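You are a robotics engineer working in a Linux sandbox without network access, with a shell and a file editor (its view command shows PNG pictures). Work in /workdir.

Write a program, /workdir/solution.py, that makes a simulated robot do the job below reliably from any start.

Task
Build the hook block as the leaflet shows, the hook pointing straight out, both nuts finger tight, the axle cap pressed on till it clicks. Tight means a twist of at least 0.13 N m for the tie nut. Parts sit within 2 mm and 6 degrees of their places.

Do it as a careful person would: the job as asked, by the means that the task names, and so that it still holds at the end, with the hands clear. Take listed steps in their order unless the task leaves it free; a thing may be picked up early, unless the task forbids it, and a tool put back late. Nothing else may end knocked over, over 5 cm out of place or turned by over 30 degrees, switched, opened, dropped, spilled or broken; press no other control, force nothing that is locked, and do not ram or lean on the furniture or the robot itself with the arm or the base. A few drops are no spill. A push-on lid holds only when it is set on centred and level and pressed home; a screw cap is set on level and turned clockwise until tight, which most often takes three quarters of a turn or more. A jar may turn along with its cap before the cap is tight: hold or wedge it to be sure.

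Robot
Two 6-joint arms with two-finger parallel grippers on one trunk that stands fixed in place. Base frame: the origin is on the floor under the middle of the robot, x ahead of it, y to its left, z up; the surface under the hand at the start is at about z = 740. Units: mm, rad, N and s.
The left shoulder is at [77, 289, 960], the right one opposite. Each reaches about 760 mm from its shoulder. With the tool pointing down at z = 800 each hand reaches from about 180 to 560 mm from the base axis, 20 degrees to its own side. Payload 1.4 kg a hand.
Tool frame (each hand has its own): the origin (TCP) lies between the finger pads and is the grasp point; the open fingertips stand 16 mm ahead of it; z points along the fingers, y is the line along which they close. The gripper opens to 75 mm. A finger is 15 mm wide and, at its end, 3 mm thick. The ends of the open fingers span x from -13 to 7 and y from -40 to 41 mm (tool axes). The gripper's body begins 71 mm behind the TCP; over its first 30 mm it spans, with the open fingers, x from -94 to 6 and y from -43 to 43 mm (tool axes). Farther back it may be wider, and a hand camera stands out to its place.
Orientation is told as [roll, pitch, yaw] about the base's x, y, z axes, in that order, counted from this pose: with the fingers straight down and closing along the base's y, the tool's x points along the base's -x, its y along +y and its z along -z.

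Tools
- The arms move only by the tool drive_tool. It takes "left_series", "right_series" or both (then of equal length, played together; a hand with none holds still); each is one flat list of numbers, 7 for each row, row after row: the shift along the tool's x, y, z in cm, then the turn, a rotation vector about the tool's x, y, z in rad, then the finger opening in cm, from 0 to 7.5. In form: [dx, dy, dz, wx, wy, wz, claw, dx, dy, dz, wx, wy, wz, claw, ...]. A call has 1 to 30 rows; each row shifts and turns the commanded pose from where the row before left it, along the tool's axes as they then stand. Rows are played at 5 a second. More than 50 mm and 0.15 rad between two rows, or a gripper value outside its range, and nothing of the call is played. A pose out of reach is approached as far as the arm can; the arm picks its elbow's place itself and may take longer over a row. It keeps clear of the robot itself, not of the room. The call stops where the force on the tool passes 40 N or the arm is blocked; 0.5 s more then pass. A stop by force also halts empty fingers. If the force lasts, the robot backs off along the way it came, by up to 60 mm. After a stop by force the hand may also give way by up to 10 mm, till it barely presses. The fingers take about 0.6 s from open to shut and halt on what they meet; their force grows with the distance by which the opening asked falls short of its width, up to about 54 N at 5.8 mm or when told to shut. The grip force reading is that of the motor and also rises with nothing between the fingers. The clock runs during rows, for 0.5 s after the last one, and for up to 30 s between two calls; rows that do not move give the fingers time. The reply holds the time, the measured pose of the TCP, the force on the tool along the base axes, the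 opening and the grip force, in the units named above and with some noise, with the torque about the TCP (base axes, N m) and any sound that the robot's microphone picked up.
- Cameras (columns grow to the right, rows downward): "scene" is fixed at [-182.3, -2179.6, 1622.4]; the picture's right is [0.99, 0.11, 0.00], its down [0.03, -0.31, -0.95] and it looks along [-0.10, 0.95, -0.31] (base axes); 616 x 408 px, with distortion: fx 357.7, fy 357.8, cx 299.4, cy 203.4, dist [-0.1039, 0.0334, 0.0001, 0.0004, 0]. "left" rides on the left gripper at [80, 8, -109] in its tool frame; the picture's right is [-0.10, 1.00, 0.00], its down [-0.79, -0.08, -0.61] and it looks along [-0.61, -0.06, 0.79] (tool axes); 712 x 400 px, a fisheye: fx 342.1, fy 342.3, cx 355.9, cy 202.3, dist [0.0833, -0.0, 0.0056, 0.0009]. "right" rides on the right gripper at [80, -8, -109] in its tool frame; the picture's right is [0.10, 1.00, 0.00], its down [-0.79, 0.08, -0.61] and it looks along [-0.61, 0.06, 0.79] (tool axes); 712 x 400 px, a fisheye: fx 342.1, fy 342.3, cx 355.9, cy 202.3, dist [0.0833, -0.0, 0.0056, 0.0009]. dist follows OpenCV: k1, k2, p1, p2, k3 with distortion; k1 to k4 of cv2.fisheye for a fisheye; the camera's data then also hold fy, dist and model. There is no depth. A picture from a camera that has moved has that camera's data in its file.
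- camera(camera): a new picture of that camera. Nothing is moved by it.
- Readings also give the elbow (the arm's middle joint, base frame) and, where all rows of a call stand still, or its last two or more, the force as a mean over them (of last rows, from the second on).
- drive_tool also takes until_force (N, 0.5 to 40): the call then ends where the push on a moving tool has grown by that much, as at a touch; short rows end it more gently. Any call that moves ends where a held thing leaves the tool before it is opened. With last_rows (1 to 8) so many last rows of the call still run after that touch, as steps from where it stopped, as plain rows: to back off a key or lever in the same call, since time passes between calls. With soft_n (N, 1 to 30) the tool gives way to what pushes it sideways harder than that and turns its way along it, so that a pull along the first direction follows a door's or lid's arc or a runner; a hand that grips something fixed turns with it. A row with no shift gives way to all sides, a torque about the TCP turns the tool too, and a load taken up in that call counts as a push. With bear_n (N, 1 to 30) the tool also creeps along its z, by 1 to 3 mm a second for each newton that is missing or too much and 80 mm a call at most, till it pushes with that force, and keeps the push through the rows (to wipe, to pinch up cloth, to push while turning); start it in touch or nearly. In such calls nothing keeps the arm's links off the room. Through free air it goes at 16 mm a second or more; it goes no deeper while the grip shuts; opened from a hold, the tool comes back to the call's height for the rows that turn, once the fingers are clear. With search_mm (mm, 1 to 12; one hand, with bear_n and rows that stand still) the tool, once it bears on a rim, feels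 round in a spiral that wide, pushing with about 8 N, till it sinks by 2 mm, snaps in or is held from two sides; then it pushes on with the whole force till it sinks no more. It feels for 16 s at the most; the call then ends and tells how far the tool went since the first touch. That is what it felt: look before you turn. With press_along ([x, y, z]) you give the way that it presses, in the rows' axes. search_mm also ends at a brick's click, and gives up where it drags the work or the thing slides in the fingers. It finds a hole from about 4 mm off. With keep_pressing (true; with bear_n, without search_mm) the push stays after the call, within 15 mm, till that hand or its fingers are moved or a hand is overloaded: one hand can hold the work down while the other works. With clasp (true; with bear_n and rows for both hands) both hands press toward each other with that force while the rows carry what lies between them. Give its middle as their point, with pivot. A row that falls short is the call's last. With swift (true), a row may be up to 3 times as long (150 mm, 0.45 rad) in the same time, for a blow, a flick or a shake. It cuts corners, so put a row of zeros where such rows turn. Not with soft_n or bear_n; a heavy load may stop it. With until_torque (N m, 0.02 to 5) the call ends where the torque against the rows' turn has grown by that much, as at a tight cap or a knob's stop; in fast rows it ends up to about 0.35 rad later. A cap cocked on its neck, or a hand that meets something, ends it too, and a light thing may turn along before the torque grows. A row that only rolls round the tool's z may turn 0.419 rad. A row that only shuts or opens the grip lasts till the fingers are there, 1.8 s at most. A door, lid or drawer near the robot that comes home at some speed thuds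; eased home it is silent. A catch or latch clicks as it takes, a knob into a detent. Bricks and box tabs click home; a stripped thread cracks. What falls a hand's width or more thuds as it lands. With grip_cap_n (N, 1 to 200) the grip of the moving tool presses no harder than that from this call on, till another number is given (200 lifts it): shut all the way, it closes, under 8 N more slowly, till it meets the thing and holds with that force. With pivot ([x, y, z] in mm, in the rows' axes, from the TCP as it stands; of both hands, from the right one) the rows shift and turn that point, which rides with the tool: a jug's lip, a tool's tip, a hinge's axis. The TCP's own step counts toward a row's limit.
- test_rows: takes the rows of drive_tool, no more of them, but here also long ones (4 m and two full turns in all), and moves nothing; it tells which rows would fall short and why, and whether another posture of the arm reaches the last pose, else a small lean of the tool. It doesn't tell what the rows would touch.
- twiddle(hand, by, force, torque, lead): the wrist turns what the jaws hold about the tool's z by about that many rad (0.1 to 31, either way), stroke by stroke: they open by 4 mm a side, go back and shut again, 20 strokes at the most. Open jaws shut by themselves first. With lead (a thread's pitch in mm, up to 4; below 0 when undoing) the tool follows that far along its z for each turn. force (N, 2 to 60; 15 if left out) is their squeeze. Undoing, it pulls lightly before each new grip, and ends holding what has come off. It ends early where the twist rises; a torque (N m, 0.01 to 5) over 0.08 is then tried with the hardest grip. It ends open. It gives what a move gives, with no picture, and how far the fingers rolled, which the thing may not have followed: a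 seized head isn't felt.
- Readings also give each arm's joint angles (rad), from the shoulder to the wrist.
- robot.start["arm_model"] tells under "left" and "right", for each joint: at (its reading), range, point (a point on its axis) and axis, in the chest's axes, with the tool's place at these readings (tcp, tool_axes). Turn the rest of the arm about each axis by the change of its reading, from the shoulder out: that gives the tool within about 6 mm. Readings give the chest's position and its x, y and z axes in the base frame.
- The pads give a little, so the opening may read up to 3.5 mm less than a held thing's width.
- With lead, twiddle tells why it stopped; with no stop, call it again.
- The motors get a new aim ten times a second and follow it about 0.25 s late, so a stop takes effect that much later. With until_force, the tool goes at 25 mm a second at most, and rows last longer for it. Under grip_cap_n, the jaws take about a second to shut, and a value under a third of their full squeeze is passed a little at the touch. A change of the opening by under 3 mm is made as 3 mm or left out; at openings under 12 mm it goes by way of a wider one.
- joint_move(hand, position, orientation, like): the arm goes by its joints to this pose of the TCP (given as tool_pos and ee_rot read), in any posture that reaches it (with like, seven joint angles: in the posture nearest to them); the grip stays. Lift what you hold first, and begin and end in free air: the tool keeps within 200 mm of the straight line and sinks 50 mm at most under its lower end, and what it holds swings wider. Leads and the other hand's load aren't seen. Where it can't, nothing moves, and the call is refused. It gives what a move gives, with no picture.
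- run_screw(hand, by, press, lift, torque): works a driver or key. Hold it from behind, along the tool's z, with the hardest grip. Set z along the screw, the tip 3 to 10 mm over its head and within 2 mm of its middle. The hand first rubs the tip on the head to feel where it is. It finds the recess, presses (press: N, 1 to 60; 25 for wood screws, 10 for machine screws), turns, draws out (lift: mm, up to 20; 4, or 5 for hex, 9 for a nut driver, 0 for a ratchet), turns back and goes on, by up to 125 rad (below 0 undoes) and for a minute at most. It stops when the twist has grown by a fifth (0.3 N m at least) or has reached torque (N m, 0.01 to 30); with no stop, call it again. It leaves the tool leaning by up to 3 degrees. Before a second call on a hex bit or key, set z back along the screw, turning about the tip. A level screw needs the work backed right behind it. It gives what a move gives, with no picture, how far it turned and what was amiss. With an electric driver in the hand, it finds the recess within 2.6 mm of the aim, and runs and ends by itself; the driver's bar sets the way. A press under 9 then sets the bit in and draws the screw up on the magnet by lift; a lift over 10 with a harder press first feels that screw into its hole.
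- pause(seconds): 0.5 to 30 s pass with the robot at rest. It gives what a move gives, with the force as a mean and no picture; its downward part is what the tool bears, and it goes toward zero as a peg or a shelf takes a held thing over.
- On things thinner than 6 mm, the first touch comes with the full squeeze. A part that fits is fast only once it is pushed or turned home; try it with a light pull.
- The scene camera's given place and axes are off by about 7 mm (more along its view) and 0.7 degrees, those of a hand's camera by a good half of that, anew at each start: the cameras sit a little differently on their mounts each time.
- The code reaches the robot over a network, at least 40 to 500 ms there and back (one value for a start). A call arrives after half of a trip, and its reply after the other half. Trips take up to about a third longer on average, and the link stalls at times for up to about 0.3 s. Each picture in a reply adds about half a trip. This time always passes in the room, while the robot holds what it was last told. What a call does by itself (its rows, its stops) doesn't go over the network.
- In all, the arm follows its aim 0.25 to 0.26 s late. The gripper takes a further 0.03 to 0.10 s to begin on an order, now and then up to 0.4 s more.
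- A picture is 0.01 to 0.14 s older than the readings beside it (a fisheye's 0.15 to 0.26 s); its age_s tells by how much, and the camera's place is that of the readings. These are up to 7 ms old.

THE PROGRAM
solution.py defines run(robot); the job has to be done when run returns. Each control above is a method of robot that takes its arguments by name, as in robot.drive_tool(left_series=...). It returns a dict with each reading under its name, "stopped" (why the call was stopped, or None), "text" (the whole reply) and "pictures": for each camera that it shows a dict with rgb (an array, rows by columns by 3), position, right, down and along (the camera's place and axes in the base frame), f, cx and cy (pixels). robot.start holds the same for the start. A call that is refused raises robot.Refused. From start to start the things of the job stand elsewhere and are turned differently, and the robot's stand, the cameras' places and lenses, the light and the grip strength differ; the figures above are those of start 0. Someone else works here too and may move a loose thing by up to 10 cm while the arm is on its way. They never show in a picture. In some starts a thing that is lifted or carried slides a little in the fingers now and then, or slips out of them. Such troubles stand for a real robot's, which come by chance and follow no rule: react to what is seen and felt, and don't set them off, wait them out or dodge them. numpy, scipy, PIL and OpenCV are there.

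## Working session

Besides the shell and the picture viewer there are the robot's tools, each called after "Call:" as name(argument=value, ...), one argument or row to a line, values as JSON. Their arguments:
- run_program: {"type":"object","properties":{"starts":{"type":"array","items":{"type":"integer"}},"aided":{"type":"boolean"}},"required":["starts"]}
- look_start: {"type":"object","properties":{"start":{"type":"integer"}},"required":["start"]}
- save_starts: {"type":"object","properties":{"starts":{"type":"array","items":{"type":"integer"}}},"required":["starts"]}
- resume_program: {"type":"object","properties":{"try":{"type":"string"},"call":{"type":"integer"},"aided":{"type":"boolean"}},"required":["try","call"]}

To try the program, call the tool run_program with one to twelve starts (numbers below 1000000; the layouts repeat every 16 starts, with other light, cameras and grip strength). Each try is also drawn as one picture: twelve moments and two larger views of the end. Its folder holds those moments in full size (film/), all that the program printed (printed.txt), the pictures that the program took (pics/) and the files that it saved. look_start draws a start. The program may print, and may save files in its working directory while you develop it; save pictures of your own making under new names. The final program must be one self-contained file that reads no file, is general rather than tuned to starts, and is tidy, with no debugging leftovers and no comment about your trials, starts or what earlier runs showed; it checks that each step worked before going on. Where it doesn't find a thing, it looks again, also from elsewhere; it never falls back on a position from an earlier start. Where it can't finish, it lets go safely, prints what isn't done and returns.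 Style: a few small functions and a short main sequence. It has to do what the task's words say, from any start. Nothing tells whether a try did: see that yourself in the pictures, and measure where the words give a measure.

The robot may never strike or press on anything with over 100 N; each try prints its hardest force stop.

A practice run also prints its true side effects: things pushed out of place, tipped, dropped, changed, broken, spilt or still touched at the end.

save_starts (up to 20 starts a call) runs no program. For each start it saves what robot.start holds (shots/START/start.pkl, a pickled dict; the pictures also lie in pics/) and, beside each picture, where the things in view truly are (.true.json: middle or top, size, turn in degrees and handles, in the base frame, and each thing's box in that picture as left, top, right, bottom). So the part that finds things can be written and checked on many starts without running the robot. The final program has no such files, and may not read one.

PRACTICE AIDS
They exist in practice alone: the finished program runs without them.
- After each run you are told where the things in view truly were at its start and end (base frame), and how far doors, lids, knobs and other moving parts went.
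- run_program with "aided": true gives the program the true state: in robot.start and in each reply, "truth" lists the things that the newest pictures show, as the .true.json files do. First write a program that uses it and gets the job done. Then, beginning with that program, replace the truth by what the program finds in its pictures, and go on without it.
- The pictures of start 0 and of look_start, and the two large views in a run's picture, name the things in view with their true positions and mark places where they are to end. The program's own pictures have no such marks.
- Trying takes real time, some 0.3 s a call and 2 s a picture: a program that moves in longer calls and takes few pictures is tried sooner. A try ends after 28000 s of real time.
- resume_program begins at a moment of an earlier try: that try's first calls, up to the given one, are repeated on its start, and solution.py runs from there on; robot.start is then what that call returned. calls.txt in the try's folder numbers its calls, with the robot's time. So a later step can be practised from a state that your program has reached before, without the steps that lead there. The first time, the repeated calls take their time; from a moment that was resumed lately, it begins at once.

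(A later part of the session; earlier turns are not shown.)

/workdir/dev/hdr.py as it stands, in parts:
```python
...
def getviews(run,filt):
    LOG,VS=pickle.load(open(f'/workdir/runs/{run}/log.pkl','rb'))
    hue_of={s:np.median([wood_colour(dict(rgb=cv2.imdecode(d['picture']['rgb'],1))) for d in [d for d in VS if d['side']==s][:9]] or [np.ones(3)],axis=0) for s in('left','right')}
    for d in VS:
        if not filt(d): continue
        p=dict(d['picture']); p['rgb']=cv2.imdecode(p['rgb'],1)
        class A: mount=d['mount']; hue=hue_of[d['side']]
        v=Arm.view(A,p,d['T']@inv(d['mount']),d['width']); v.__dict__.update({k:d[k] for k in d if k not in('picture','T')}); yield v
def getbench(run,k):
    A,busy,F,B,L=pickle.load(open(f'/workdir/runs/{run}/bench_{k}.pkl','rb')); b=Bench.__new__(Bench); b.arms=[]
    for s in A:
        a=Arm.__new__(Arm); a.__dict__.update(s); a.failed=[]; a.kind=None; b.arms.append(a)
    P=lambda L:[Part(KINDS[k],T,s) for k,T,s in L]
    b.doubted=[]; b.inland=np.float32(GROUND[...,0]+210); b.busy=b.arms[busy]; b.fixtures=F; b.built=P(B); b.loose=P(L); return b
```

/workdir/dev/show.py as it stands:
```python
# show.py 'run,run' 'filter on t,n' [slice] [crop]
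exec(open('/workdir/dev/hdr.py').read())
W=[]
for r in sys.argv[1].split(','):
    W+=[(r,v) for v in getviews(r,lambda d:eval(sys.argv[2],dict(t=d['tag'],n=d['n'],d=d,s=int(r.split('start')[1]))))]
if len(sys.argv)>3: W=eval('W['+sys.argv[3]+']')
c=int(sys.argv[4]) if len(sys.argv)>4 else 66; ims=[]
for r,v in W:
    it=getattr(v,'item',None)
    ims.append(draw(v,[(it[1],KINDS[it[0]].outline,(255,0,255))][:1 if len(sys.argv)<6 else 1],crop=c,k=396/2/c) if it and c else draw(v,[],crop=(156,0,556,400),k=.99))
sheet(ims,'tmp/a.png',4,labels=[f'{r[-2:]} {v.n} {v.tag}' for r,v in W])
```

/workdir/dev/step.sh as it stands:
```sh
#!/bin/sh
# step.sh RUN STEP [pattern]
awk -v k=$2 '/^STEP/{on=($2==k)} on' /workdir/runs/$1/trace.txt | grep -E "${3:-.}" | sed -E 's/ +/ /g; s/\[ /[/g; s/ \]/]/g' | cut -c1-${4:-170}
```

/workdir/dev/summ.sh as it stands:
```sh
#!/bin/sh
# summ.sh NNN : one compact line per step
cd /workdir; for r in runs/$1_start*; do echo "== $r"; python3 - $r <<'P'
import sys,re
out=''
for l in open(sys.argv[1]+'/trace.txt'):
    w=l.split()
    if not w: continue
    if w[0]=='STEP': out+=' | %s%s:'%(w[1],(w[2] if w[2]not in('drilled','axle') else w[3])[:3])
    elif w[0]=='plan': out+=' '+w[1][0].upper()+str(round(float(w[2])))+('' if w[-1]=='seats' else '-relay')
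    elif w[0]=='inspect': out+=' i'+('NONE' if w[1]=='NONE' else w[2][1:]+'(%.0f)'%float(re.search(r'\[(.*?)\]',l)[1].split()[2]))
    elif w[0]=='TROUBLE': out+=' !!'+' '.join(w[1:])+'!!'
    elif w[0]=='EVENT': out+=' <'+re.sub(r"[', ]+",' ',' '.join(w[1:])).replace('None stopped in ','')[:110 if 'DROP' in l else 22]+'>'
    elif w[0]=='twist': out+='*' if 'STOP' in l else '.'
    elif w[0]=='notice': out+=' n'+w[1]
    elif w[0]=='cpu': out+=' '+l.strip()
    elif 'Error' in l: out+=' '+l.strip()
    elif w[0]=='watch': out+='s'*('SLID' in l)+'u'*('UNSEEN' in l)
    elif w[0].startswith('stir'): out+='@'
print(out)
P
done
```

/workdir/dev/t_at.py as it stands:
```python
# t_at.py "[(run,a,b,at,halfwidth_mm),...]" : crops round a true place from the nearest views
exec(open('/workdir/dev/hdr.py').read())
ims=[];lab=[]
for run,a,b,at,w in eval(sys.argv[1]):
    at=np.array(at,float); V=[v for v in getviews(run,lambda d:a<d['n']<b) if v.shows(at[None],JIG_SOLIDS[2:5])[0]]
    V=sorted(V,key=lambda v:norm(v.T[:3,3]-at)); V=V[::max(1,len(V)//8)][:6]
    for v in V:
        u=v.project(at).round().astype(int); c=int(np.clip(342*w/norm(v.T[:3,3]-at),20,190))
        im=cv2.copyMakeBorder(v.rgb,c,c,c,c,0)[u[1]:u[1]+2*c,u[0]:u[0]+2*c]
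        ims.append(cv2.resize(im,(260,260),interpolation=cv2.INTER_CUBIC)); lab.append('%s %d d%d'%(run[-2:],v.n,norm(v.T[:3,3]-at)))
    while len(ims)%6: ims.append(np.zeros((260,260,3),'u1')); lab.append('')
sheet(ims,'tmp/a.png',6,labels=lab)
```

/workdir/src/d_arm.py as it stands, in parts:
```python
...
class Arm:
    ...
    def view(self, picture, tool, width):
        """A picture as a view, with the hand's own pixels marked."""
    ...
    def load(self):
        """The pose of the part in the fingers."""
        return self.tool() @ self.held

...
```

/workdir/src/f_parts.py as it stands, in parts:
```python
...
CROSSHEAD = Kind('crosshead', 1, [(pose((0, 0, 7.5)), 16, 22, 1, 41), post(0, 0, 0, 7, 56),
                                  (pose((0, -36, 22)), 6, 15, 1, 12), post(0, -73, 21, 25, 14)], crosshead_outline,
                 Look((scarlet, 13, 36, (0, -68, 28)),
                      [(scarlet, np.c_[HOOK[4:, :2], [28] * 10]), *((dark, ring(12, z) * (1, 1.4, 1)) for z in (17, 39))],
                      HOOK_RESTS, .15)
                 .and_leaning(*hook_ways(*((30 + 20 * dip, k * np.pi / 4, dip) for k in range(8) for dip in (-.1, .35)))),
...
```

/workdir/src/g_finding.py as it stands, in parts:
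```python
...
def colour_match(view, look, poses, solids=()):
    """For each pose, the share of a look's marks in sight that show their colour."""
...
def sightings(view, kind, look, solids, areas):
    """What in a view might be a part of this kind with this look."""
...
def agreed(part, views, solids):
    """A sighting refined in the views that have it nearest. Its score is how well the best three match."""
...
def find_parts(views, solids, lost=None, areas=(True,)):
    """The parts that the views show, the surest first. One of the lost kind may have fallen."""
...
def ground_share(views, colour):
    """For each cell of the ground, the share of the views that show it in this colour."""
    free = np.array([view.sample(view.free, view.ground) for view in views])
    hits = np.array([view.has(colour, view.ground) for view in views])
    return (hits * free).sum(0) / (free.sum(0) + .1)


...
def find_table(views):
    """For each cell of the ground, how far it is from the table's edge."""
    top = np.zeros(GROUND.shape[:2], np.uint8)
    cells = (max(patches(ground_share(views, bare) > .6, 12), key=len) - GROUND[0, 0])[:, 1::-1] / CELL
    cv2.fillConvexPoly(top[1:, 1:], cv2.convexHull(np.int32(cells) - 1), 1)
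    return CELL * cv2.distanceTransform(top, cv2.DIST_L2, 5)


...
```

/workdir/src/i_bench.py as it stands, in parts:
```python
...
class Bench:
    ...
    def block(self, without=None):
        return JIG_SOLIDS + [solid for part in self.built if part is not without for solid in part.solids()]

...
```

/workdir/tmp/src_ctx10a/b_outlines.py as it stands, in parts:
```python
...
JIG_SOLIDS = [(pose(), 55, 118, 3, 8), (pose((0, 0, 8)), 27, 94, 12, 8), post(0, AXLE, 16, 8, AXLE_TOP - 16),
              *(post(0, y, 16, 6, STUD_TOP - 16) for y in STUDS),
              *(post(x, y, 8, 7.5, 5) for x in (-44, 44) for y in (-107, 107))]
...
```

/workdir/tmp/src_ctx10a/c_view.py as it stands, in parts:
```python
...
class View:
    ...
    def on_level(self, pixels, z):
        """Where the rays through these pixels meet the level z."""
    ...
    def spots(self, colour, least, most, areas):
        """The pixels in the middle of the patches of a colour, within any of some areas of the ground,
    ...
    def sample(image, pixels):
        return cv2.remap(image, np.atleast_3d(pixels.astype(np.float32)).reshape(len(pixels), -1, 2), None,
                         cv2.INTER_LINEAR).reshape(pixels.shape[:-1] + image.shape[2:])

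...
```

```bash
cd /workdir; sed -i 's/str(round(float(w\[2\])))/"%.0f"%float(w[2])/' dev/summ.sh; sh dev/step.sh 043_start67 11 'twist|straddle|TROUBLE|inspect' 200 | tail -30; echo; sh dev/step.sh 043_start72 14 . 200 | tail; echo; sh dev/step.sh 043_start98 9 . 200 | head -70
```

```text
 inspect #585 0.64 [-0. -0.1 -0.6] lean [-0.1 -0.1] yaw 0.6 true-est [0. 0. 0.] tilt 0/0
 straddle #588 short [0.1 0.2 0.1 0.4 0.3 -0.] miss [0.1 0.3 -0.1 -0.6 1.1 0.1] jig 0.74 [0.6 -0.9 -0.] 1119.7
 twist #591 3.13/3.14 z 75.0 right tilt 0.21 q6 1.41 [-3.6, -0.9, 3.3] 18.4 true-est [0. 0. 1.] tilt 0/0
 straddle #596 short [-0.3 -0.7 1. 0.7 -0.9 4.5] miss [-0.1 -0. -0.2 0. -0.4 -0.8] jig 0.73 [-0.1 -0. 0.1] 1135.6
 twist #599 3.14/3.14 z 74.3 right tilt 0.21 q6 1.40 [0.0, -0.5, 2.8] 18.0 true-est [0. 0. 0.7] tilt 0/0
 straddle #602 short [-0.2 0.2 -0.5 -0.8 1.4 -0.5] miss [-0.1 0.2 0.4 -0.7 1.6 -0.3] jig 0.74 [-0. -0.2 -0.2] 1147.8
 twist #603 3.14/3.14 z 73.3 right tilt 0.21 q6 1.40 [-4.6, -1.4, 0.0] 18.4 true-est [0. 0. 0.7] tilt 0/0
 straddle #610 short [-0.3 -0.1 0.2 0.7 -1.3 -2.2] miss [0.1 -0.2 -0.1 -0.2 0. 1.1] jig 0.77 [-0. 0.1 -0.] 1163.3
 twist #611 3.14/3.14 z 72.4 right tilt 0.21 q6 1.39 [-5.4, -3.0, 0.5] 18.4 true-est [0. 0. 0.6] tilt 0/0
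 straddle #614 short [-0.1 -0. 0.1 1.1 -1.2 -0.9] miss [-0.2 -0. 0.7 0.9 -1. -1.] jig 0.72 [0.2 -0.2 0.] 1173.0
 twist #615 3.13/3.14 z 71.5 right tilt 0.20 q6 1.38 [-6.1, -3.2, 0.2] 18.0 true-est [0. 0. 0.5] tilt 0/0
 straddle #618 short [-0.1 0.2 0.4 -1.6 0.5 -0.6] miss [-0.1 0.2 -0.8 -0.8 -0.8 -0.8] jig 0.69 [-0.5 1.4 0.] 1182.8
 twist #619 3.13/3.14 z 70.6 right tilt 0.21 q6 1.37 [-7.0, -3.2, 0.1] 18.4 true-est [0. 0. 0.4] tilt 0/0
 straddle #626 short [-0.2 -0.3 -0.3 3.2 0.6 -0.5] miss [0.1 0. 0.1 0.6 0.6 0.8] jig 0.71 [0.3 -1. 0.1] 1198.2
 twist #627 3.13/3.14 z 69.8 right tilt 0.20 q6 1.38 [0.6, 0.6, -0.4] 18.4 true-est [0. 0. 0.2] tilt 0/0
 straddle #631 short [0.1 0.5 0. -2.9 0.3 1.5] miss [0.2 -0.1 -0. 0.4 -0.2 -0.1] jig 0.69 [-0. -0.3 -0.2] 1209.0
 twist #632 3.13/3.14 z 68.8 right tilt 0.20 q6 1.36 [-2.1, -1.9, -0.1] 18.0 true-est [0. 0. 0.2] tilt 0/0
 straddle #635 short [-0.1 -0.1 -0.1 -0.4 0.2 0.2] miss [-0.1 -0.1 -0.7 -0.6 0.1 0.4] jig 0.68 [0.1 0.1 -0.1] 1218.2
 twist #636 3.13/3.14 z 68.0 right tilt 0.21 q6 1.36 [-9.5, -4.0, -0.5] 18.4 true-est [0. 0. 1.] tilt 0/0
 straddle #639 short [0.1 -0.3 0.1 0.4 -0.1 0.8] miss [0. -0.3 1. 0.4 0. 0.8] jig 0.66 [-0. -0.2 0.] 1228.0
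 twist #641 3.13/3.14 z 67.2 right tilt 0.21 q6 1.36 [5.3, 2.2, 1.3] 18.4 true-est [0. 0. 0.8] tilt 0/0
 straddle #644 short [0. 0.5 0.6 -0.2 -1. -0.] miss [-0. 0.5 0.3 -0.2 -1.1 -0.2] jig 0.71 [0. 0. 0.1] 1242.4
 twist #646 3.13/3.14 z 66.2 right tilt 0.20 q6 1.33 [9.6, 4.2, -0.4] 18.0 true-est [0. 0. 0.8] tilt 0/0
 straddle #649 short [-0.1 -0. -0. 0.9 1.2 -1.1] miss [-0.1 0. -0. 0.7 1.1 -1.1] jig 0.75 [0.1 -0. -0.] 1256.7
 twist #651 3.13/3.14 z 65.3 right tilt 0.20 q6 1.32 [-12.0, -5.0, -0.1] 18.4 true-est [0. 0. 0.7] tilt 0/0
TROUBLE a nut is out of reach

TROUBLE the hook was not seen to point straight out
Traceback (most recent call last):
 File "solution.py", line 1784, in run
 STEP[0]='crosshead'; tr('STEP 14 hook'); straighten(b,SEATS[9]); print('DONE')
 ~~~~~~~~~~^^^^^^^^^^^^
 File "solution.py", line 1616, in straighten
 raise Trouble('the hook was not seen to point straight out')
<run_path>.Trouble: the hook was not seen to point straight out
 jaws75.0 #785 tip [-9.3 -58.4 121.2] load [-2.3 -65.5 124.5] F [-0.4, -0.1, 1.9] w 74.8 
cpu 186.865919857 ['314028', '256876']

STEP 9 crosshead ['226192', '226192']
 plan right 25.4 at [108. -22. 56.] tilts 0.85 0.79 goal [-26. 236. 18.] RELAY
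 locate #365 [107.3 -21.2 55.8] true-est [-0.4 -1.8 0.2] tilt 14/166
 locate #367 [107.1 -22.1 56.] true-est [-0.7 -1.3 -0.] tilt 14/165
 jaws0 #373 tip [99.6 -20.4 33.7] load [104.5 -10.2 15.8] F [-3.9, -0.9, 2.6] w 43.8 
 took #374 0.31 off [0.1 0.1 -0.3 1.4 -0.4 0.2] w 43.8 true-est [-15. -7.6 14.6] tilt 15/166
 press3 #378 tip [-40.2 263.3 29.5] load [-29.5 242.7 22.3] F [-2.5, -3.2, 0.8] w 43.9 
 jaws58.0 #379 tip [-43.5 265.4 34.3] load [-33. 244.9 26.4] F [4.6, 2.1, -1.9] w 57.8 
 plan left 16.3 at [-26. 236. 18.] tilts 0.78 0.83 goal [-163. 346. 1.] RELAY
 locate #384 [-26.3 239.4 18.8] true-est [0.8 1.6 1.7] tilt 90/90
 locate #386 [-24.9 240.6 18.8] true-est [-0.5 0.6 2.2] tilt 90/90
 jaws0 #392 tip [-42.6 270.4 23.8] load [-44.5 273.2 20.8] F [1.5, 0.4, 1.1] w 43.8 
 took #393 0.38 off [0.1 0.3 -0.1 0.7 0.6 -0.6] w 43.8 true-est [-6. 7.8 21.4] tilt 93/90
 press3 #397 tip [-159.8 338.8 37.7] load [-169. 343.3 4.4] F [-0.3, 0.2, -0.3] w 43.8 
 jaws58.0 #398 tip [-165.8 337.3 46.6] load [-176.5 341.7 13.7] F [0.7, 0.1, -0.5] w 57.8 
 plan right 4.6 at [-163. 346. 1.] tilts 0.45 0.20 goal [0. -69. 8.] seats
 locate #403 [-168.5 343.2 2.] true-est [3.3 2.2 -0.4] tilt 166/15
 locate #406 [-168.5 343.3 2.2] true-est [3.1 2.1 -0.5] tilt 166/15
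 jaws0 #412 tip [-158.8 326.7 24.6] load [-164.4 339.8 44.3] F [-2.0, -5.2, 0.8] w 31.8 
 took #413 0.26 off [0.7 0.4 1. -0. -0.8 0.] w 31.8 true-est [3.6 -3.2 19.9] tilt 167/14
 watch #416 jig 0.68 [-0.1 -1.8 -0.2] at [0.3 -80.5 32.2] lean [-0.1 -1.7] moved [0 0 0 0 0 0] true-est [3.8 1.3 -0.9] tilt 178/2
 press3 #418 tip [0.7 -97.7 43.3] load [0.9 -83.5 16.7] F [-2.7, 0.1, 0.4] w 31.8 
 watch #419 jig 0.66 [-0.1 0.9 0.2] at [0.8 -82.3 17.1] lean [-0.3 -0.3] moved [1 0 0 0 0 0] true-est [4.1 0.5 -0.8] tilt 179/0
 watch #422 jig 0.69 [-0.1 0. -0.4] at [0. -68.5 37.3] lean [0.1 -0.9] moved [1 -1 0 -1 0 1] SLID true-est [3.9 -0. 0.3] tilt 179/1
 watch #427 jig 0.68 [0.1 -0.3 -0.1] at [1.1 -69.7 18.8] lean [-0.2 0.3] moved [1 -1 0 -1 0 1] true-est [3.9 0.6 -0.] tilt 178/0
 watch #432 jig 0.66 [-0.1 0.4 -0.2] at [-0.1 -69.2 19.4] lean [-0.1 0.1] moved [1 -1 0 -1 0 1] true-est [3.9 1.1 0.6] tilt 178/0
 stir0.7 #433 tip [0.7 -83. 40.5] load [0.9 -68.1 13.] F [-1.9, -1.0, -5.8] w 31.8 
 shift[0 0 -4] #434 tip [0.7 -83.1 37.] load [0.8 -68.2 9.5] F [-0.4, 0.5, -3.6] w 31.8 
 watch #435 jig 0.68 [0.2 -0.1 0.1] at [1.2 -68.2 9.7] lean [-0.4 -0.1] moved [1 -1 0 -1 0 1] true-est [3.6 0.3 0.3] tilt 179/0
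 shift[0. 0. -1.2] #436 tip [1. -82.8 36.9] load [1.1 -67.9 9.4] F [0.3, -0.2, -0.8] w 31.8 
 press3 #437 tip [1. -82.9 36.8] load [1.1 -68. 9.3] F [0.8, -0.6, 0.8] w 31.8 
 jaws46.0 #438 tip [1.1 -83.5 36.8] load [1.3 -68.7 9.2] F [-1.1, -0.2, 0.8] w 45.8 
 inspect #441 0.47 [-0. 0. 0.7] lean [-0.3 0.1] yaw 1.2 true-est [4.8 1. 0.5] tilt 180/0
CHECKPOINT 10 call 441
```

```bash
cd /workdir; ls runs/043_start72; grep -E 'CHECKPOINT|LOOSE' runs/043_start72/trace.txt | cut -c1-900; grep -E 'LOOSE' runs/043_start79/trace.txt runs/043_start98/trace.txt | cut -c1-900; sh dev/step.sh 043_start79 9 . 200
```

```text
[ctx9] SIM RUNS ELSEWHERE IN PARALLEL: batch time ~ same for 2 or 12 starts (notight 25 min, full 85 min); limit = 3.x GB local memory.
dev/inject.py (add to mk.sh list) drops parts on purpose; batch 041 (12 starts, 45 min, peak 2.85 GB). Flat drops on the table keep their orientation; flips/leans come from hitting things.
bench_0.pkl
bench_1.pkl
bench_10.pkl
bench_11.pkl
bench_12.pkl
bench_13.pkl
bench_14.pkl
bench_2.pkl
bench_3.pkl
bench_4.pkl
bench_5.pkl
bench_6.pkl
bench_7.pkl
bench_8.pkl
bench_9.pkl
calls.txt
film
film.png
log.pkl
pics
printed.txt
solution.py
trace.txt
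LOOSE [('washer', -22.0, 255.0, -1.0, 0.79), ('washer', 142.0, 260.0, -1.0, 0.79), ('washer', -176.0, 263.0, -1.0, 0.79), ('bush', 268.0, 219.0, -0.0, 0.64), ('bush', -173.0, 73.0, -0.0, 0.62), ('sheave', -130.0, 377.0, 0.0, 0.77), ('sheave', -18.0, 332.0, 0.0, 0.77), ('spacer', -134.0, 210.0, -0.0, 0.76), ('spacer', 157.0, 58.0, -0.0, 0.72), ('crosshead', -130.0, -165.0, 2.0, 0.67), ('drilled cheek', 87.0, -332.0, 16.0, 0.78), ('nut', -143.0, 31.0, -0.0, 0.73), ('nut', -89.0, 31.0, -0.0, 0.63), ('axle cap', 34.0, -165.0, -0.0, 0.76)]
CHECKPOINT 0 call 38
CHECKPOINT 1 call 69
CHECKPOINT 2 call 101
CHECKPOINT 3 call 145
CHECKPOINT 4 call 176
CHECKPOINT 5 call 223
CHECKPOINT 6 call 319
CHECKPOINT 7 call 346
CHECKPOINT 8 call 374
CHECKPOINT 9 call 402
CHECKPOINT 10 call 450
CHECKPOINT 11 call 486
CHECKPOINT 12 call 595
CHECKPOINT 13 call 735
CHECKPOINT 14 call 778
runs/043_start79/trace.txt:LOOSE [('washer', -12.0, 420.0, -1.0, 0.8), ('washer', 44.0, 344.0, 2.0, 0.79), ('washer', 138.0, -11.0, -0.0, 0.79), ('bush', -175.0, 257.0, -0.0, 0.71), ('bush', 124.0, -82.0, -0.0, 0.53), ('sheave', 228.0, 291.0, -0.0, 0.75), ('sheave', -64.0, 186.0, 0.0, 0.74), ('spacer', -136.0, 38.0, -0.0, 0.78), ('spacer', 95.0, -167.0, -0.0, 0.72), ('drilled cheek', 64.0, -341.0, 16.0, 0.53), ('nut', -151.0, -49.0, -0.0, 0.74), ('nut', 44.0, -208.0, -0.0, 0.7), ('axle cap', -147.0, -176.0, 0.0, 0.66)]
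runs/043_start98/trace.txt:LOOSE [('washer', 132.0, 107.0, 0.0, 0.8), ('washer', -18.0, 419.0, -0.0, 0.8), ('washer', 194.0, 322.0, 0.0, 0.79), ('bush', -169.0, 288.0, 0.0, 0.64), ('bush', -82.0, -26.0, 0.0, 0.62), ('sheave', -78.0, 378.0, 0.0, 0.74), ('sheave', -122.0, 172.0, 0.0, 0.73), ('spacer', -135.0, 24.0, -0.0, 0.76), ('spacer', -98.0, 73.0, -0.0, 0.73), ('crosshead', 102.0, -9.0, 1.0, 0.63), ('drilled cheek', 131.0, -316.0, 16.0, 0.72), ('nut', -167.0, -216.0, 0.0, 0.74), ('nut', -125.0, -158.0, 0.0, 0.73), ('axle cap', -100.0, -84.0, -0.0, 0.72)]
STEP 9 crosshead ['217816', '217816']
 notice 6 []
 notice 6 []
 notice 6 []
 notice 6 []
 notice 6 []
 notice 6 []
TROUBLE no crosshead was found
Traceback (most recent call last):
 File "solution.py", line 1783, in run
 build(b,seat); save(b,k+1)
 ~~~~~^^^^^^^^
 File "solution.py", line 1660, in build
 part = fill(bench, seat)
 File "solution.py", line 1649, in fill
 bench.search(seat.kind)
 ~~~~~~~~~~~~^^^^^^^^^^^
 File "solution.py", line 1287, in search
 raise Trouble(f'no {kind.name} was found')
<run_path>.Trouble: no crosshead was found
 jaws75.0 #387 tip [-22.9 593.6 132.3] load [-24.3 595.4 133.] F [0.7, 0.2, -0.1] w 75.0 
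cpu 114.357279268 ['251052', '251052']
```

```bash
cd /workdir; grep -h -i crosshead tmp/truth_all.txt | cut -c1-200 | head -20; python3 dev/show.py '043_start72,043_start98,043_start77,043_start76' 't.startswith("inspect crosshead") and n>600' ':' 0; sh dev/step.sh 043_start98 14 . 200;  for s in 69 71 74 76 77 78 83 84; do sh dev/step.sh 043_start$s 14 inspect 200; done
```

```text
    crosshead with hook [547.0, -262.0, 759.0] [124.0, 59.0, 56.0] -85.0 14 [715.0, 803.0]
    crosshead with hook [273.0, -302.0, 777.0] [124.0, 59.0, 56.0] -66.0 0 [748.0, 805.0]
    crosshead with hook [544.0, -175.0, 759.0] [124.0, 59.0, 56.0] -50.0 14 [715.0, 803.0]
    crosshead with hook [398.0, -485.0, 759.0] [124.0, 59.0, 56.0] 82.0 14 [715.0, 803.0]
    crosshead with hook [360.0, -215.0, 761.0] [124.0, 59.0, 56.0] 79.0 90 [725.0, 796.0]
    crosshead with hook [547.0, -137.0, 760.0] [124.0, 59.0, 56.0] 12.0 20 [712.0, 807.0]
    crosshead with hook [488.0, -104.0, 759.0] [124.0, 59.0, 56.0] 130.0 14 [715.0, 803.0]
    crosshead with hook [332.0, -301.0, 759.0] [124.0, 59.0, 56.0] 101.0 14 [715.0, 803.0]
    crosshead with hook [333.0, -199.0, 760.0] [124.0, 59.0, 56.0] 103.0 20 [712.0, 807.0]
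    crosshead with hook [283.0, -555.0, 759.0] [124.0, 59.0, 56.0] -104.0 14 [715.0, 803.0]
    crosshead with hook [307.0, -362.0, 777.0] [124.0, 59.0, 56.0] 103.0 0 [748.0, 805.0]
    crosshead with hook [275.0, -137.0, 759.0] [124.0, 59.0, 56.0] 105.0 14 [715.0, 803.0]
    crosshead with hook [402.0, -380.0, 764.0] [124.0, 59.0, 56.0] -7.0 9 [726.0, 801.0]
    crosshead with hook [412.0, -426.0, 759.0] [124.0, 59.0, 56.0] 98.0 14 [715.0, 803.0]
    crosshead with hook [402.0, -256.0, 759.0] [124.0, 59.0, 56.0] 166.0 14 [715.0, 803.0]
    crosshead with hook [287.0, -581.0, 759.0] [124.0, 59.0, 56.0] -150.0 14 [715.0, 803.0]
STEP 14 hook
 inspect #745 0.29 [0. -0. 0.6] lean [0. -0.1] yaw 0.8 true-est [4.8 1. 0.5] tilt 180/0
 jaws75.0 #746 tip [-13.2 -67.6 122.2] load [-11.5 -67.6 122.4] F [-0.1, -0.5, 1.8] w 74.6 
cpu 163.818838281 ['304220', '256908']
 inspect #701 0.68 [-0. -0.1 0.2] lean [-0.2 -0.] yaw 0.3 true-est [0.8 0. 0.5] tilt 0/0
 inspect #681 0.68 [-0. -0.1 0.6] lean [-0.1 -0.] yaw 0.2 true-est [0.8 0. 0.5] tilt 0/0
 inspect #661 0.68 [0.1 0.1 -0.3] lean [-0. 0.1] yaw 0.7 true-est [0.8 1. 0.5] tilt 0/0
 inspect #660 0.67 [-0. -0. 0.6] lean [-0.1 0.1] yaw 0.3 true-est [0.8 0. 0.5] tilt 0/0
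 inspect #1121 0.70 [0.1 0.1 0.] lean [0. 0.1] yaw 0.5 true-est [0.8 1. 0.5] tilt 0/0
 inspect #712 0.66 [-0. 0. -0.7] lean [-0.2 0.2] yaw 0.1 true-est [-0.2 1. 0.5] tilt 0/0
 inspect #976 0.68 [0. 0.1 -0.3] lean [-0. 0.1] yaw -0.0 true-est [0.8 1. 0.5] tilt 0/0
 inspect #787 0.68 [-0.1 -0.1 -0.2] lean [-0.2 0.] yaw 0.1 true-est [-0.2 0. 0.5] tilt 0/0
```

View /workdir/tmp/a.png

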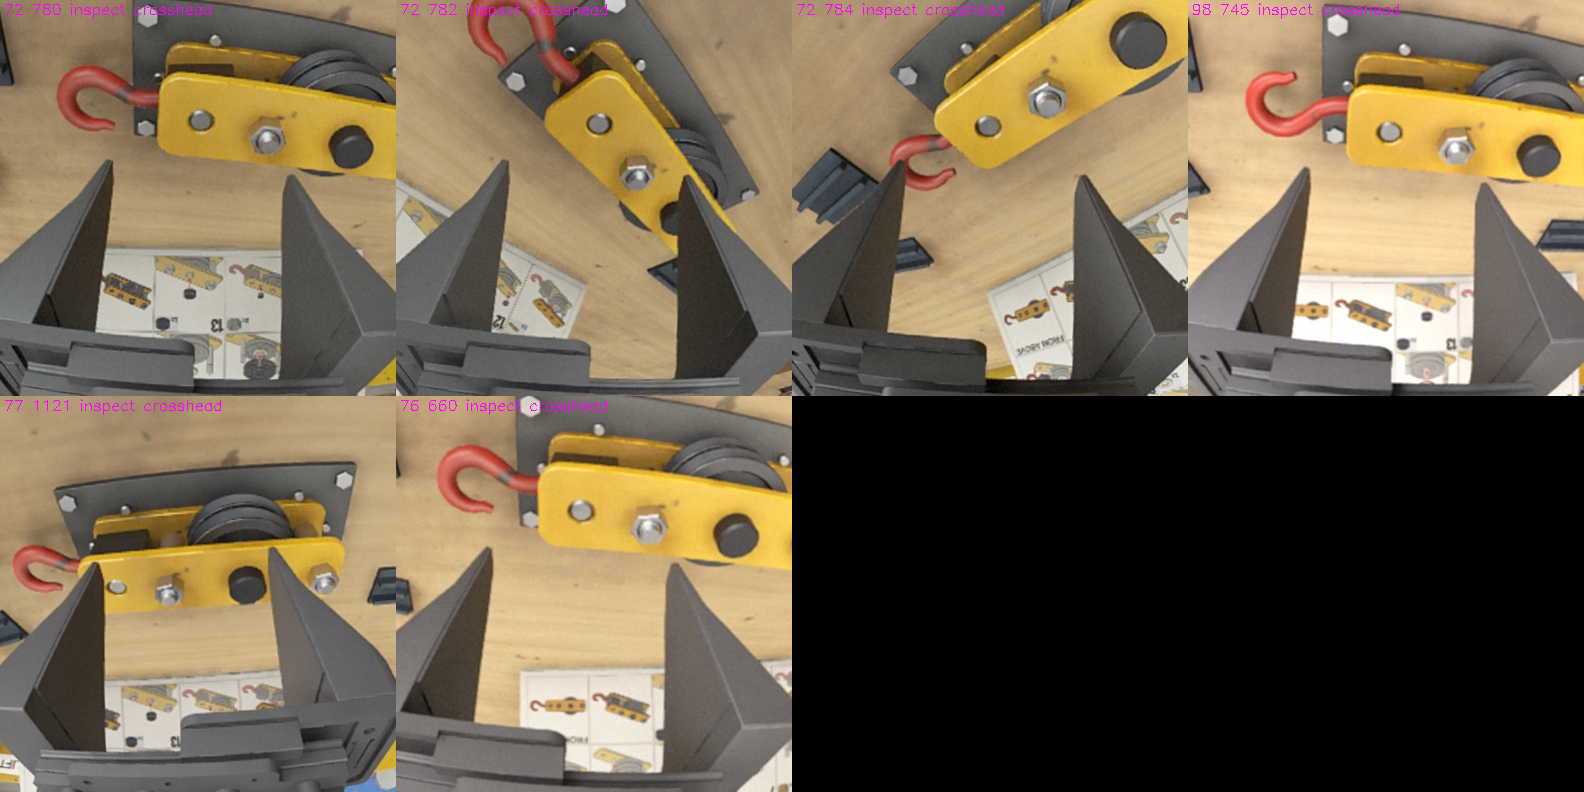

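```bash
cd /workdir; grep -n -E 'STEP|notice|TROUBLE|EVENT' runs/043_start98/trace.txt | cut -c1-200 | head -30; python3 dev/t_at.py "[('043_start79',0,40,(-78,-402,20),110),('043_start79',345,390,(-78,-402,20),110),('043_start98',0,40,(125,-40,20),110),('043_start98',40,370,(125,-40,20),110)]"
```

```text
3:STEP 0 washer ['209660', '209660']
21:STEP 1 bush ['210564', '210564']
38:STEP 2 sheave ['211336', '211336']
53:STEP 3 washer ['211976', '211976']
71:STEP 4 bush ['212824', '212824']
89:STEP 5 sheave ['213632', '213632']
91:TROUBLE the sheave is no longer in its place
92:  notice 6 [(-77.0, 310.0, 0.0, 0.73, 'true-est [ 2.   0.2 -0.1] tilt 0/0')]
110:STEP 6 washer ['224292', '224292']
126:STEP 7 spacer ['224908', '224908']
142:STEP 8 spacer ['225592', '225592']
159:STEP 9 crosshead ['226192', '226192']
193:STEP 10 drilled cheek ['304220', '231160']
216:STEP 11 nut ['304220', '248824']
285:STEP 12 nut ['304220', '250844']
352:STEP 13 axle cap ['304220', '252992']
371:EVENT #742 snap None
374:STEP 14 hook
```

View /workdir/tmp/a.png

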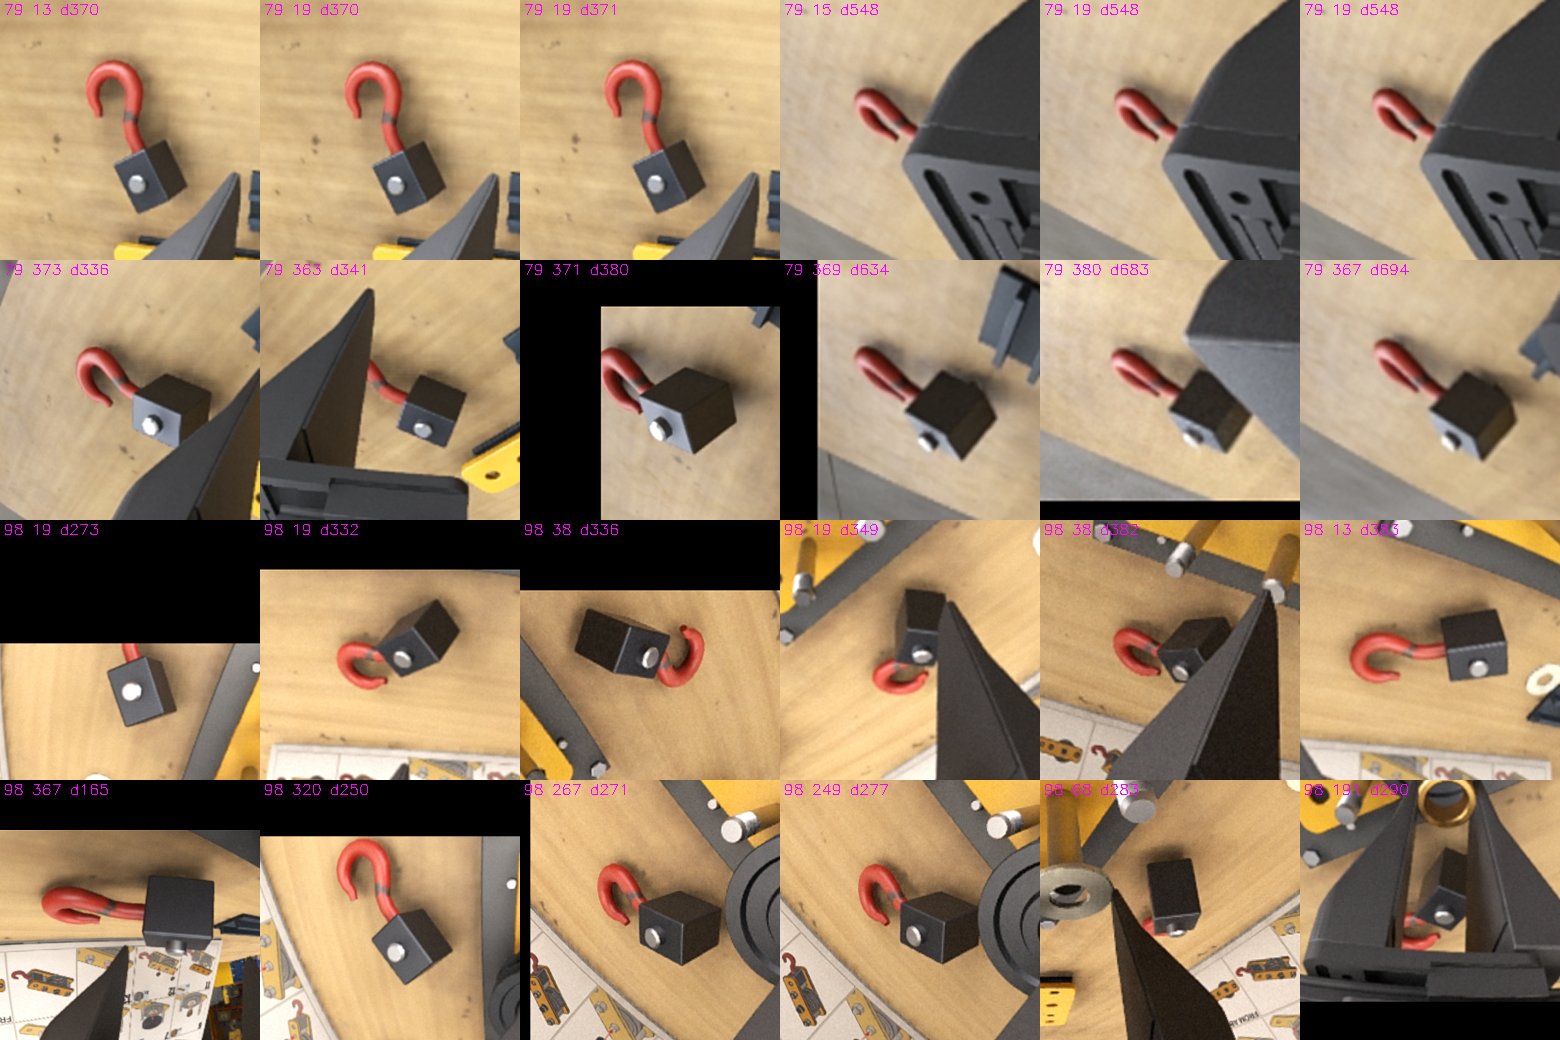

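```bash
cd /workdir; cat > tmp/d1.py <<'E'
exec(open('/workdir/dev/hdr.py').read())
def dbg(run,a,b,last=None):
    V=list(getviews(run,lambda d:a<d['n']<b))
    if last: V=V[-last:]
    look=CROSSHEAD.looks[0]
    seen=[]
    for v in V:
        px=v.spots(*look.spot[:3],(True,))
        S=list(sightings(v,CROSSHEAD,look,JIG_SOLIDS,(True,)))
        if px: print(v.n,v.tag,'spots',[v.on_level(p,14).round() for p in px],[(p.T[:3,3].round(),round(p.T[2,2],2),round(p.score,2),round(float(colour_match(v,look,p.T[None],JIG_SOLIDS)[0]),2)) for p in S])
        seen+=S
    for p in sorted(seen,key=lambda p:-p.score)[:6]:
        q=agreed(p,V,JIG_SOLIDS); print('   agreed',p.view.n,round(p.score,2),q.T[:3,3].round(),round(q.T[2,2],2),round(q.score,2))
dbg('043_start79',18,20,9); print(); dbg('043_start79',345,390); print()
import re
L=[d['n'] for d in pickle.load(open('runs/043_start98/log.pkl','rb'))[1] if 'sheave' in d['tag'] and 'search' in d['tag'] or 'listcomp' in d['tag'] and 'sheave' in d['tag']]; print(L)
dbg('043_start98',L[0]-1,L[-1]+1)
E
python3 tmp/d1.py 2>&1 | sed 's/array//g; s/np.float64//g' | cut -c1-250
```

```text
19 survey  spots [([-100., -415.,   14.])] [(([ -38., -382.,    2.]), (0.97), (0.74), 0.86), (([ -50., -386.,   55.]), (-0.98), (0.42), 0.8)]
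19 survey  spots [([-103., -412.,   14.])] [(([ -50., -367.,    2.]), (0.96), (0.23), 0.77), (([ -47., -417.,   56.]), (-0.95), (0.2), 0.77)]
   agreed 19 0.74 [ -38. -382.    2.] 0.97 0.43
   agreed 19 0.42 [ -50. -386.   55.] -0.98 0.28
   agreed 19 0.23 [ -50. -367.    2.] 0.96 0.22
   agreed 19 0.2 [ -47. -417.   56.] -0.95 0.12

367 search crosshead spots [([-100., -406.,   14.])] [(([ -37., -379.,    2.]), (0.96), (0.46), 0.8), (([ -36., -389.,   -1.]), (0.96), (0.43), 0.78)]
369 search crosshead spots [([-100., -410.,   14.])] [(([ -36., -383.,    2.]), (0.96), (0.4), 0.79), (([ -36., -393.,   -0.]), (0.96), (0.37), 0.74)]
371 search crosshead spots [([-101., -416.,   14.])] [(([ -36., -383.,    3.]), (0.97), (0.47), 0.87), (([ -51., -388.,   55.]), (-0.96), (0.39), 0.84)]
380 search crosshead spots [([-102., -407.,   14.])] [(([ -38., -379.,    2.]), (0.96), (0.4), 0.75), (([ -56., -372.,   56.]), (-0.95), (0.39), 0.95)]
382 search crosshead spots [([-103., -401.,   14.])] [(([ -54., -394.,   53.]), (-0.96), (0.56), 0.95), (([ -40., -376.,    2.]), (0.96), (0.54), 0.95)]
   agreed 382 0.56 [ -52. -392.   53.] -0.96 0.4
   agreed 382 0.54 [ -37. -382.    1.] 0.96 0.38
   agreed 371 0.47 [ -37. -382.    3.] 0.97 0.41
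   agreed 367 0.46 [ -37. -382.    3.] 0.97 0.42
   agreed 367 0.43 [ -37. -384.    2.] 0.97 0.42
   agreed 369 0.4 [ -37. -382.    3.] 0.97 0.4

[220, 222, 224, 226, 228, 230]
226 search sheave spots [([151., -71.,  14.])] [(([109., -24.,  55.]), (-0.97), (0.47), 0.92), (([104., -14.,   1.]), (0.96), (0.35), 0.87)]
   agreed 226 0.47 [108. -22.  56.] -0.97 0.37
   agreed 226 0.35 [103. -11.   0.] 0.96 0.34
```

```bash
cd /workdir; cat > tmp/d2.py <<'E'
exec(open('/workdir/dev/hdr.py').read())
b=getbench('043_start79',0)
print([(f[0][:3,3].round(),f[1:]) for f in b.fixtures])
V=list(getviews('043_start79',lambda d:d['tag'].startswith('survey')))
print(len(V),[v.n for v in V])
for p in find_parts(V,b.block()+b.fixtures[:1]): print(p.kind.name,p.T[:3,3].round(),round(p.score,2))
print()
V=list(getviews('043_start79',lambda d:345<d['n']<390)); print([v.n for v in V])
b=getbench('043_start79',9)
for k in range(0,len(V),6):
  print([(p.kind.name,p.T[:3,3].round(),round(p.score,2)) for p in find_parts(V[k:k+6],b.block()+b.fixtures[:1],CROSSHEAD)])
E
python3 tmp/d2.py 2>&1 | sed 's/array//g; s/np.float64//g' | cut -c1-400
```

```text
[(([-154., -393.,  -21.]), (60, 210, 0, 282)), (([ -18., -260.,    0.]), (30.0, 44.0, 2, 16)), (([ 69., 233.,   0.]), (25.79758071899414, 98.84419250488281, 2, 16)), (([  64., -341.,    0.]), (16, 75, 2, 13))]
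66 [13, 13, 13, 13, 13, 13, 13, 13, 13, 13, 13, 13, 15, 17, 19, 19, 19, 19, 19, 19, 19, 19, 19, 19, 19, 19, 19, 19, 19, 19, 19, 19, 19, 32, 32, 32, 32, 32, 32, 32, 32, 32, 32, 32, 32, 34, 36, 38, 38, 38, 38, 38, 38, 38, 38, 38, 38, 38, 38, 38, 38, 38, 38, 38, 38, 38]
washer [-12. 420.  -1.] 0.8
washer [ 44. 343.   2.] 0.8
washer [138. -11.  -1.] 0.8
washer [356. 253.  -3.] 0.78
spacer [-135.   38.   -0.] 0.76
sheave [228. 292.  -0.] 0.74
spacer [  95. -167.   -0.] 0.74
sheave [-63. 186.   0.] 0.73
drilled cheek [  64. -340.   16.] 0.73
nut [-150.  -49.   -0.] 0.72
bush [-175.  257.   -0.] 0.71
nut [  44. -208.   -0.] 0.7
axle cap [-147. -176.   -0.] 0.66
bush [124. -82.  -0.] 0.54
drilled cheek [-2.  2. 15.] 0.47
sheave [307.   5.   0.] 0.37

[346, 348, 351, 353, 355, 357, 359, 361, 363, 365, 367, 369, 371, 373, 376, 378, 380, 382, 384, 386]
[('drilled cheek', ([  65., -339.,   16.]), (0.48))]
[('nut', ([-151.,  -48.,   -0.]), (0.71)), ('nut', ([  44., -210.,    0.]), (0.67)), ('axle cap', ([ 36., 485.,   0.]), (0.45)), ('axle cap', ([-147., -175.,    0.]), (0.35)), ('nut', ([ 32., 481.,   0.]), (0.33))]
[('drilled cheek', ([  66., -340.,   16.]), (0.72)), ('nut', ([-152.,  -48.,    0.]), (0.68)), ('nut', ([  44., -209.,    0.]), (0.58)), ('nut', ([-153., -175.,    0.]), (0.38))]
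[('nut', ([-155.,  -48.,   -0.]), (0.57)), ('washer', ([308.,  22.,   5.]), (0.34))]
```

```bash
cd /workdir; cat > tmp/d3.py <<'E'
exec(open('/workdir/dev/hdr.py').read())
import os
for r in sorted(glob.glob('runs/04[0-3]_start*')):
    r=os.path.basename(r)
    try: b=getbench(r,0)
    except Exception as e: continue
    f=b.fixtures[0]; F=inv(b.arms[0].base)@f[0]
    print(r,int(r.split('start')[1])%16,F[:3,3].round(),round(np.degrees(np.arctan2(F[1,0],F[0,0]))),np.round(f[1:]),len(b.fixtures))
V=list(getviews('043_start79',lambda d:d['tag'].startswith('survey')))
V=[v for v in V if v.n==19][-9:]+[v for v in V if v.n==38][-9:]
m=(ground_share(V,grey) > .5) & (ground_share(V,white) > .3)
im=np.uint8(np.mean([v.sample(v.rgb,v.ground)*v.sample(v.free,v.ground)[...,None] for v in V],0)/(np.mean([v.sample(v.free,v.ground) for v in V],0)[...,None]+1e-3))
inl=find_table(V)
o=np.vstack([im,np.repeat(np.uint8(m)[...,None]*255,3,2),np.repeat(np.uint8(inl.clip(0,255))[...,None],3,2)])
cv2.imwrite('tmp/a.png',o[...,::-1])
E
python3 tmp/d3.py 2>&1 | sed 's/array//g; s/np.float64//g' | cut -c1-400
```

```text
040_start33 1 [646. -21. 719.] 7 [ 60. 210.   0. 282.] 4
040_start47 15 [ 653. -245.  719.] 0 [ 60. 211.   0. 282.] 4
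041_start48 0 [ 704. -192.  719.] 8 [ 60 210   0 282] 4
041_start50 2 [ 712. -130.  719.] 2 [ 60 210   0 282] 4
041_start51 3 [ 817. -126.  719.] 4 [ 60 210   0 282] 4
041_start52 4 [ 750. -144.  719.] 6 [ 60. 210.   0. 282.] 4
041_start53 5 [ 707. -154.  719.] 4 [ 60 210   0 282] 4
041_start55 7 [ 638. -159.  719.] 3 [ 60. 214.   0. 282.] 4
041_start56 8 [ 703. -116.  719.] 11 [ 60. 210.   0. 282.] 4
041_start57 9 [ 689. -147.  719.] 0 [ 60. 212.   0. 282.] 4
041_start58 10 [ 648. -109.  719.] -4 [ 60. 212.   0. 282.] 4
041_start60 12 [709.  60. 719.] 16 [ 60 210   0 282] 4
041_start61 13 [ 741. -149.  719.] 2 [ 60. 210.   0. 282.] 4
041_start62 14 [ 766. -117.  719.] 7 [ 60 210   0 282] 4
042_start64 0 [ 706. -193.  719.] 8 [ 60 210   0 282] 4
042_start65 1 [647. -26. 719.] 7 [ 60. 212.   0. 282.] 5
042_start66 2 [ 738. -135.  719.] 3 [ 60 210   0 282] 4
042_start67 3 [ 817. -123.  719.] 4 [ 60 210   0 282] 4
042_start68 4 [ 753. -152.  719.] 7 [ 60. 215.   0. 282.] 3
042_start69 5 [ 707. -154.  719.] 5 [ 60 210   0 282] 4
042_start70 6 [ 645. -149.  719.] 6 [ 60. 211.   0. 282.] 4
042_start71 7 [ 668. -144.  719.] 6 [ 60. 219.   0. 282.] 4
042_start72 8 [728. -95. 719.] 11 [ 60. 210.   0. 282.] 4
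042_start73 9 [ 689. -144.  719.] 0 [ 60. 212.   0. 282.] 4
042_start74 10 [ 649. -112.  719.] -4 [ 60. 212.   0. 282.] 4
042_start75 11 [ 695. -183.  719.] -4 [ 60 210   0 282] 4
043_start67 3 [ 817. -123.  719.] 4 [ 60 210   0 282] 4
043_start69 5 [ 708. -155.  719.] 4 [ 60 210   0 282] 4
043_start71 7 [ 669. -182.  719.] 4 [ 60. 213.   0. 282.] 4
043_start72 8 [ 702. -115.  719.] 11 [ 60 210   0 282] 4
043_start74 10 [ 650. -111.  719.] -4 [ 60. 211.   0. 282.] 4
043_start76 12 [709.  59. 719.] 16 [ 60 210   0 282] 4
043_start77 13 [ 743. -146.  719.] 2 [ 60. 211.   0. 282.] 4
043_start78 14 [ 766. -113.  719.] 7 [ 60. 210.   0. 282.] 4
043_start79 15 [ 201. -560.  719.] -4 [ 60 210   0 282] 4
043_start83 3 [ 818. -122.  719.] 4 [ 60. 210.   0. 282.] 4
043_start84 4 [ 731. -183.  719.] 5 [ 60. 211.   0. 282.] 4
043_start98 2 [ 739. -120.  719.] 4 [ 60. 210.   0. 282.] 4
```

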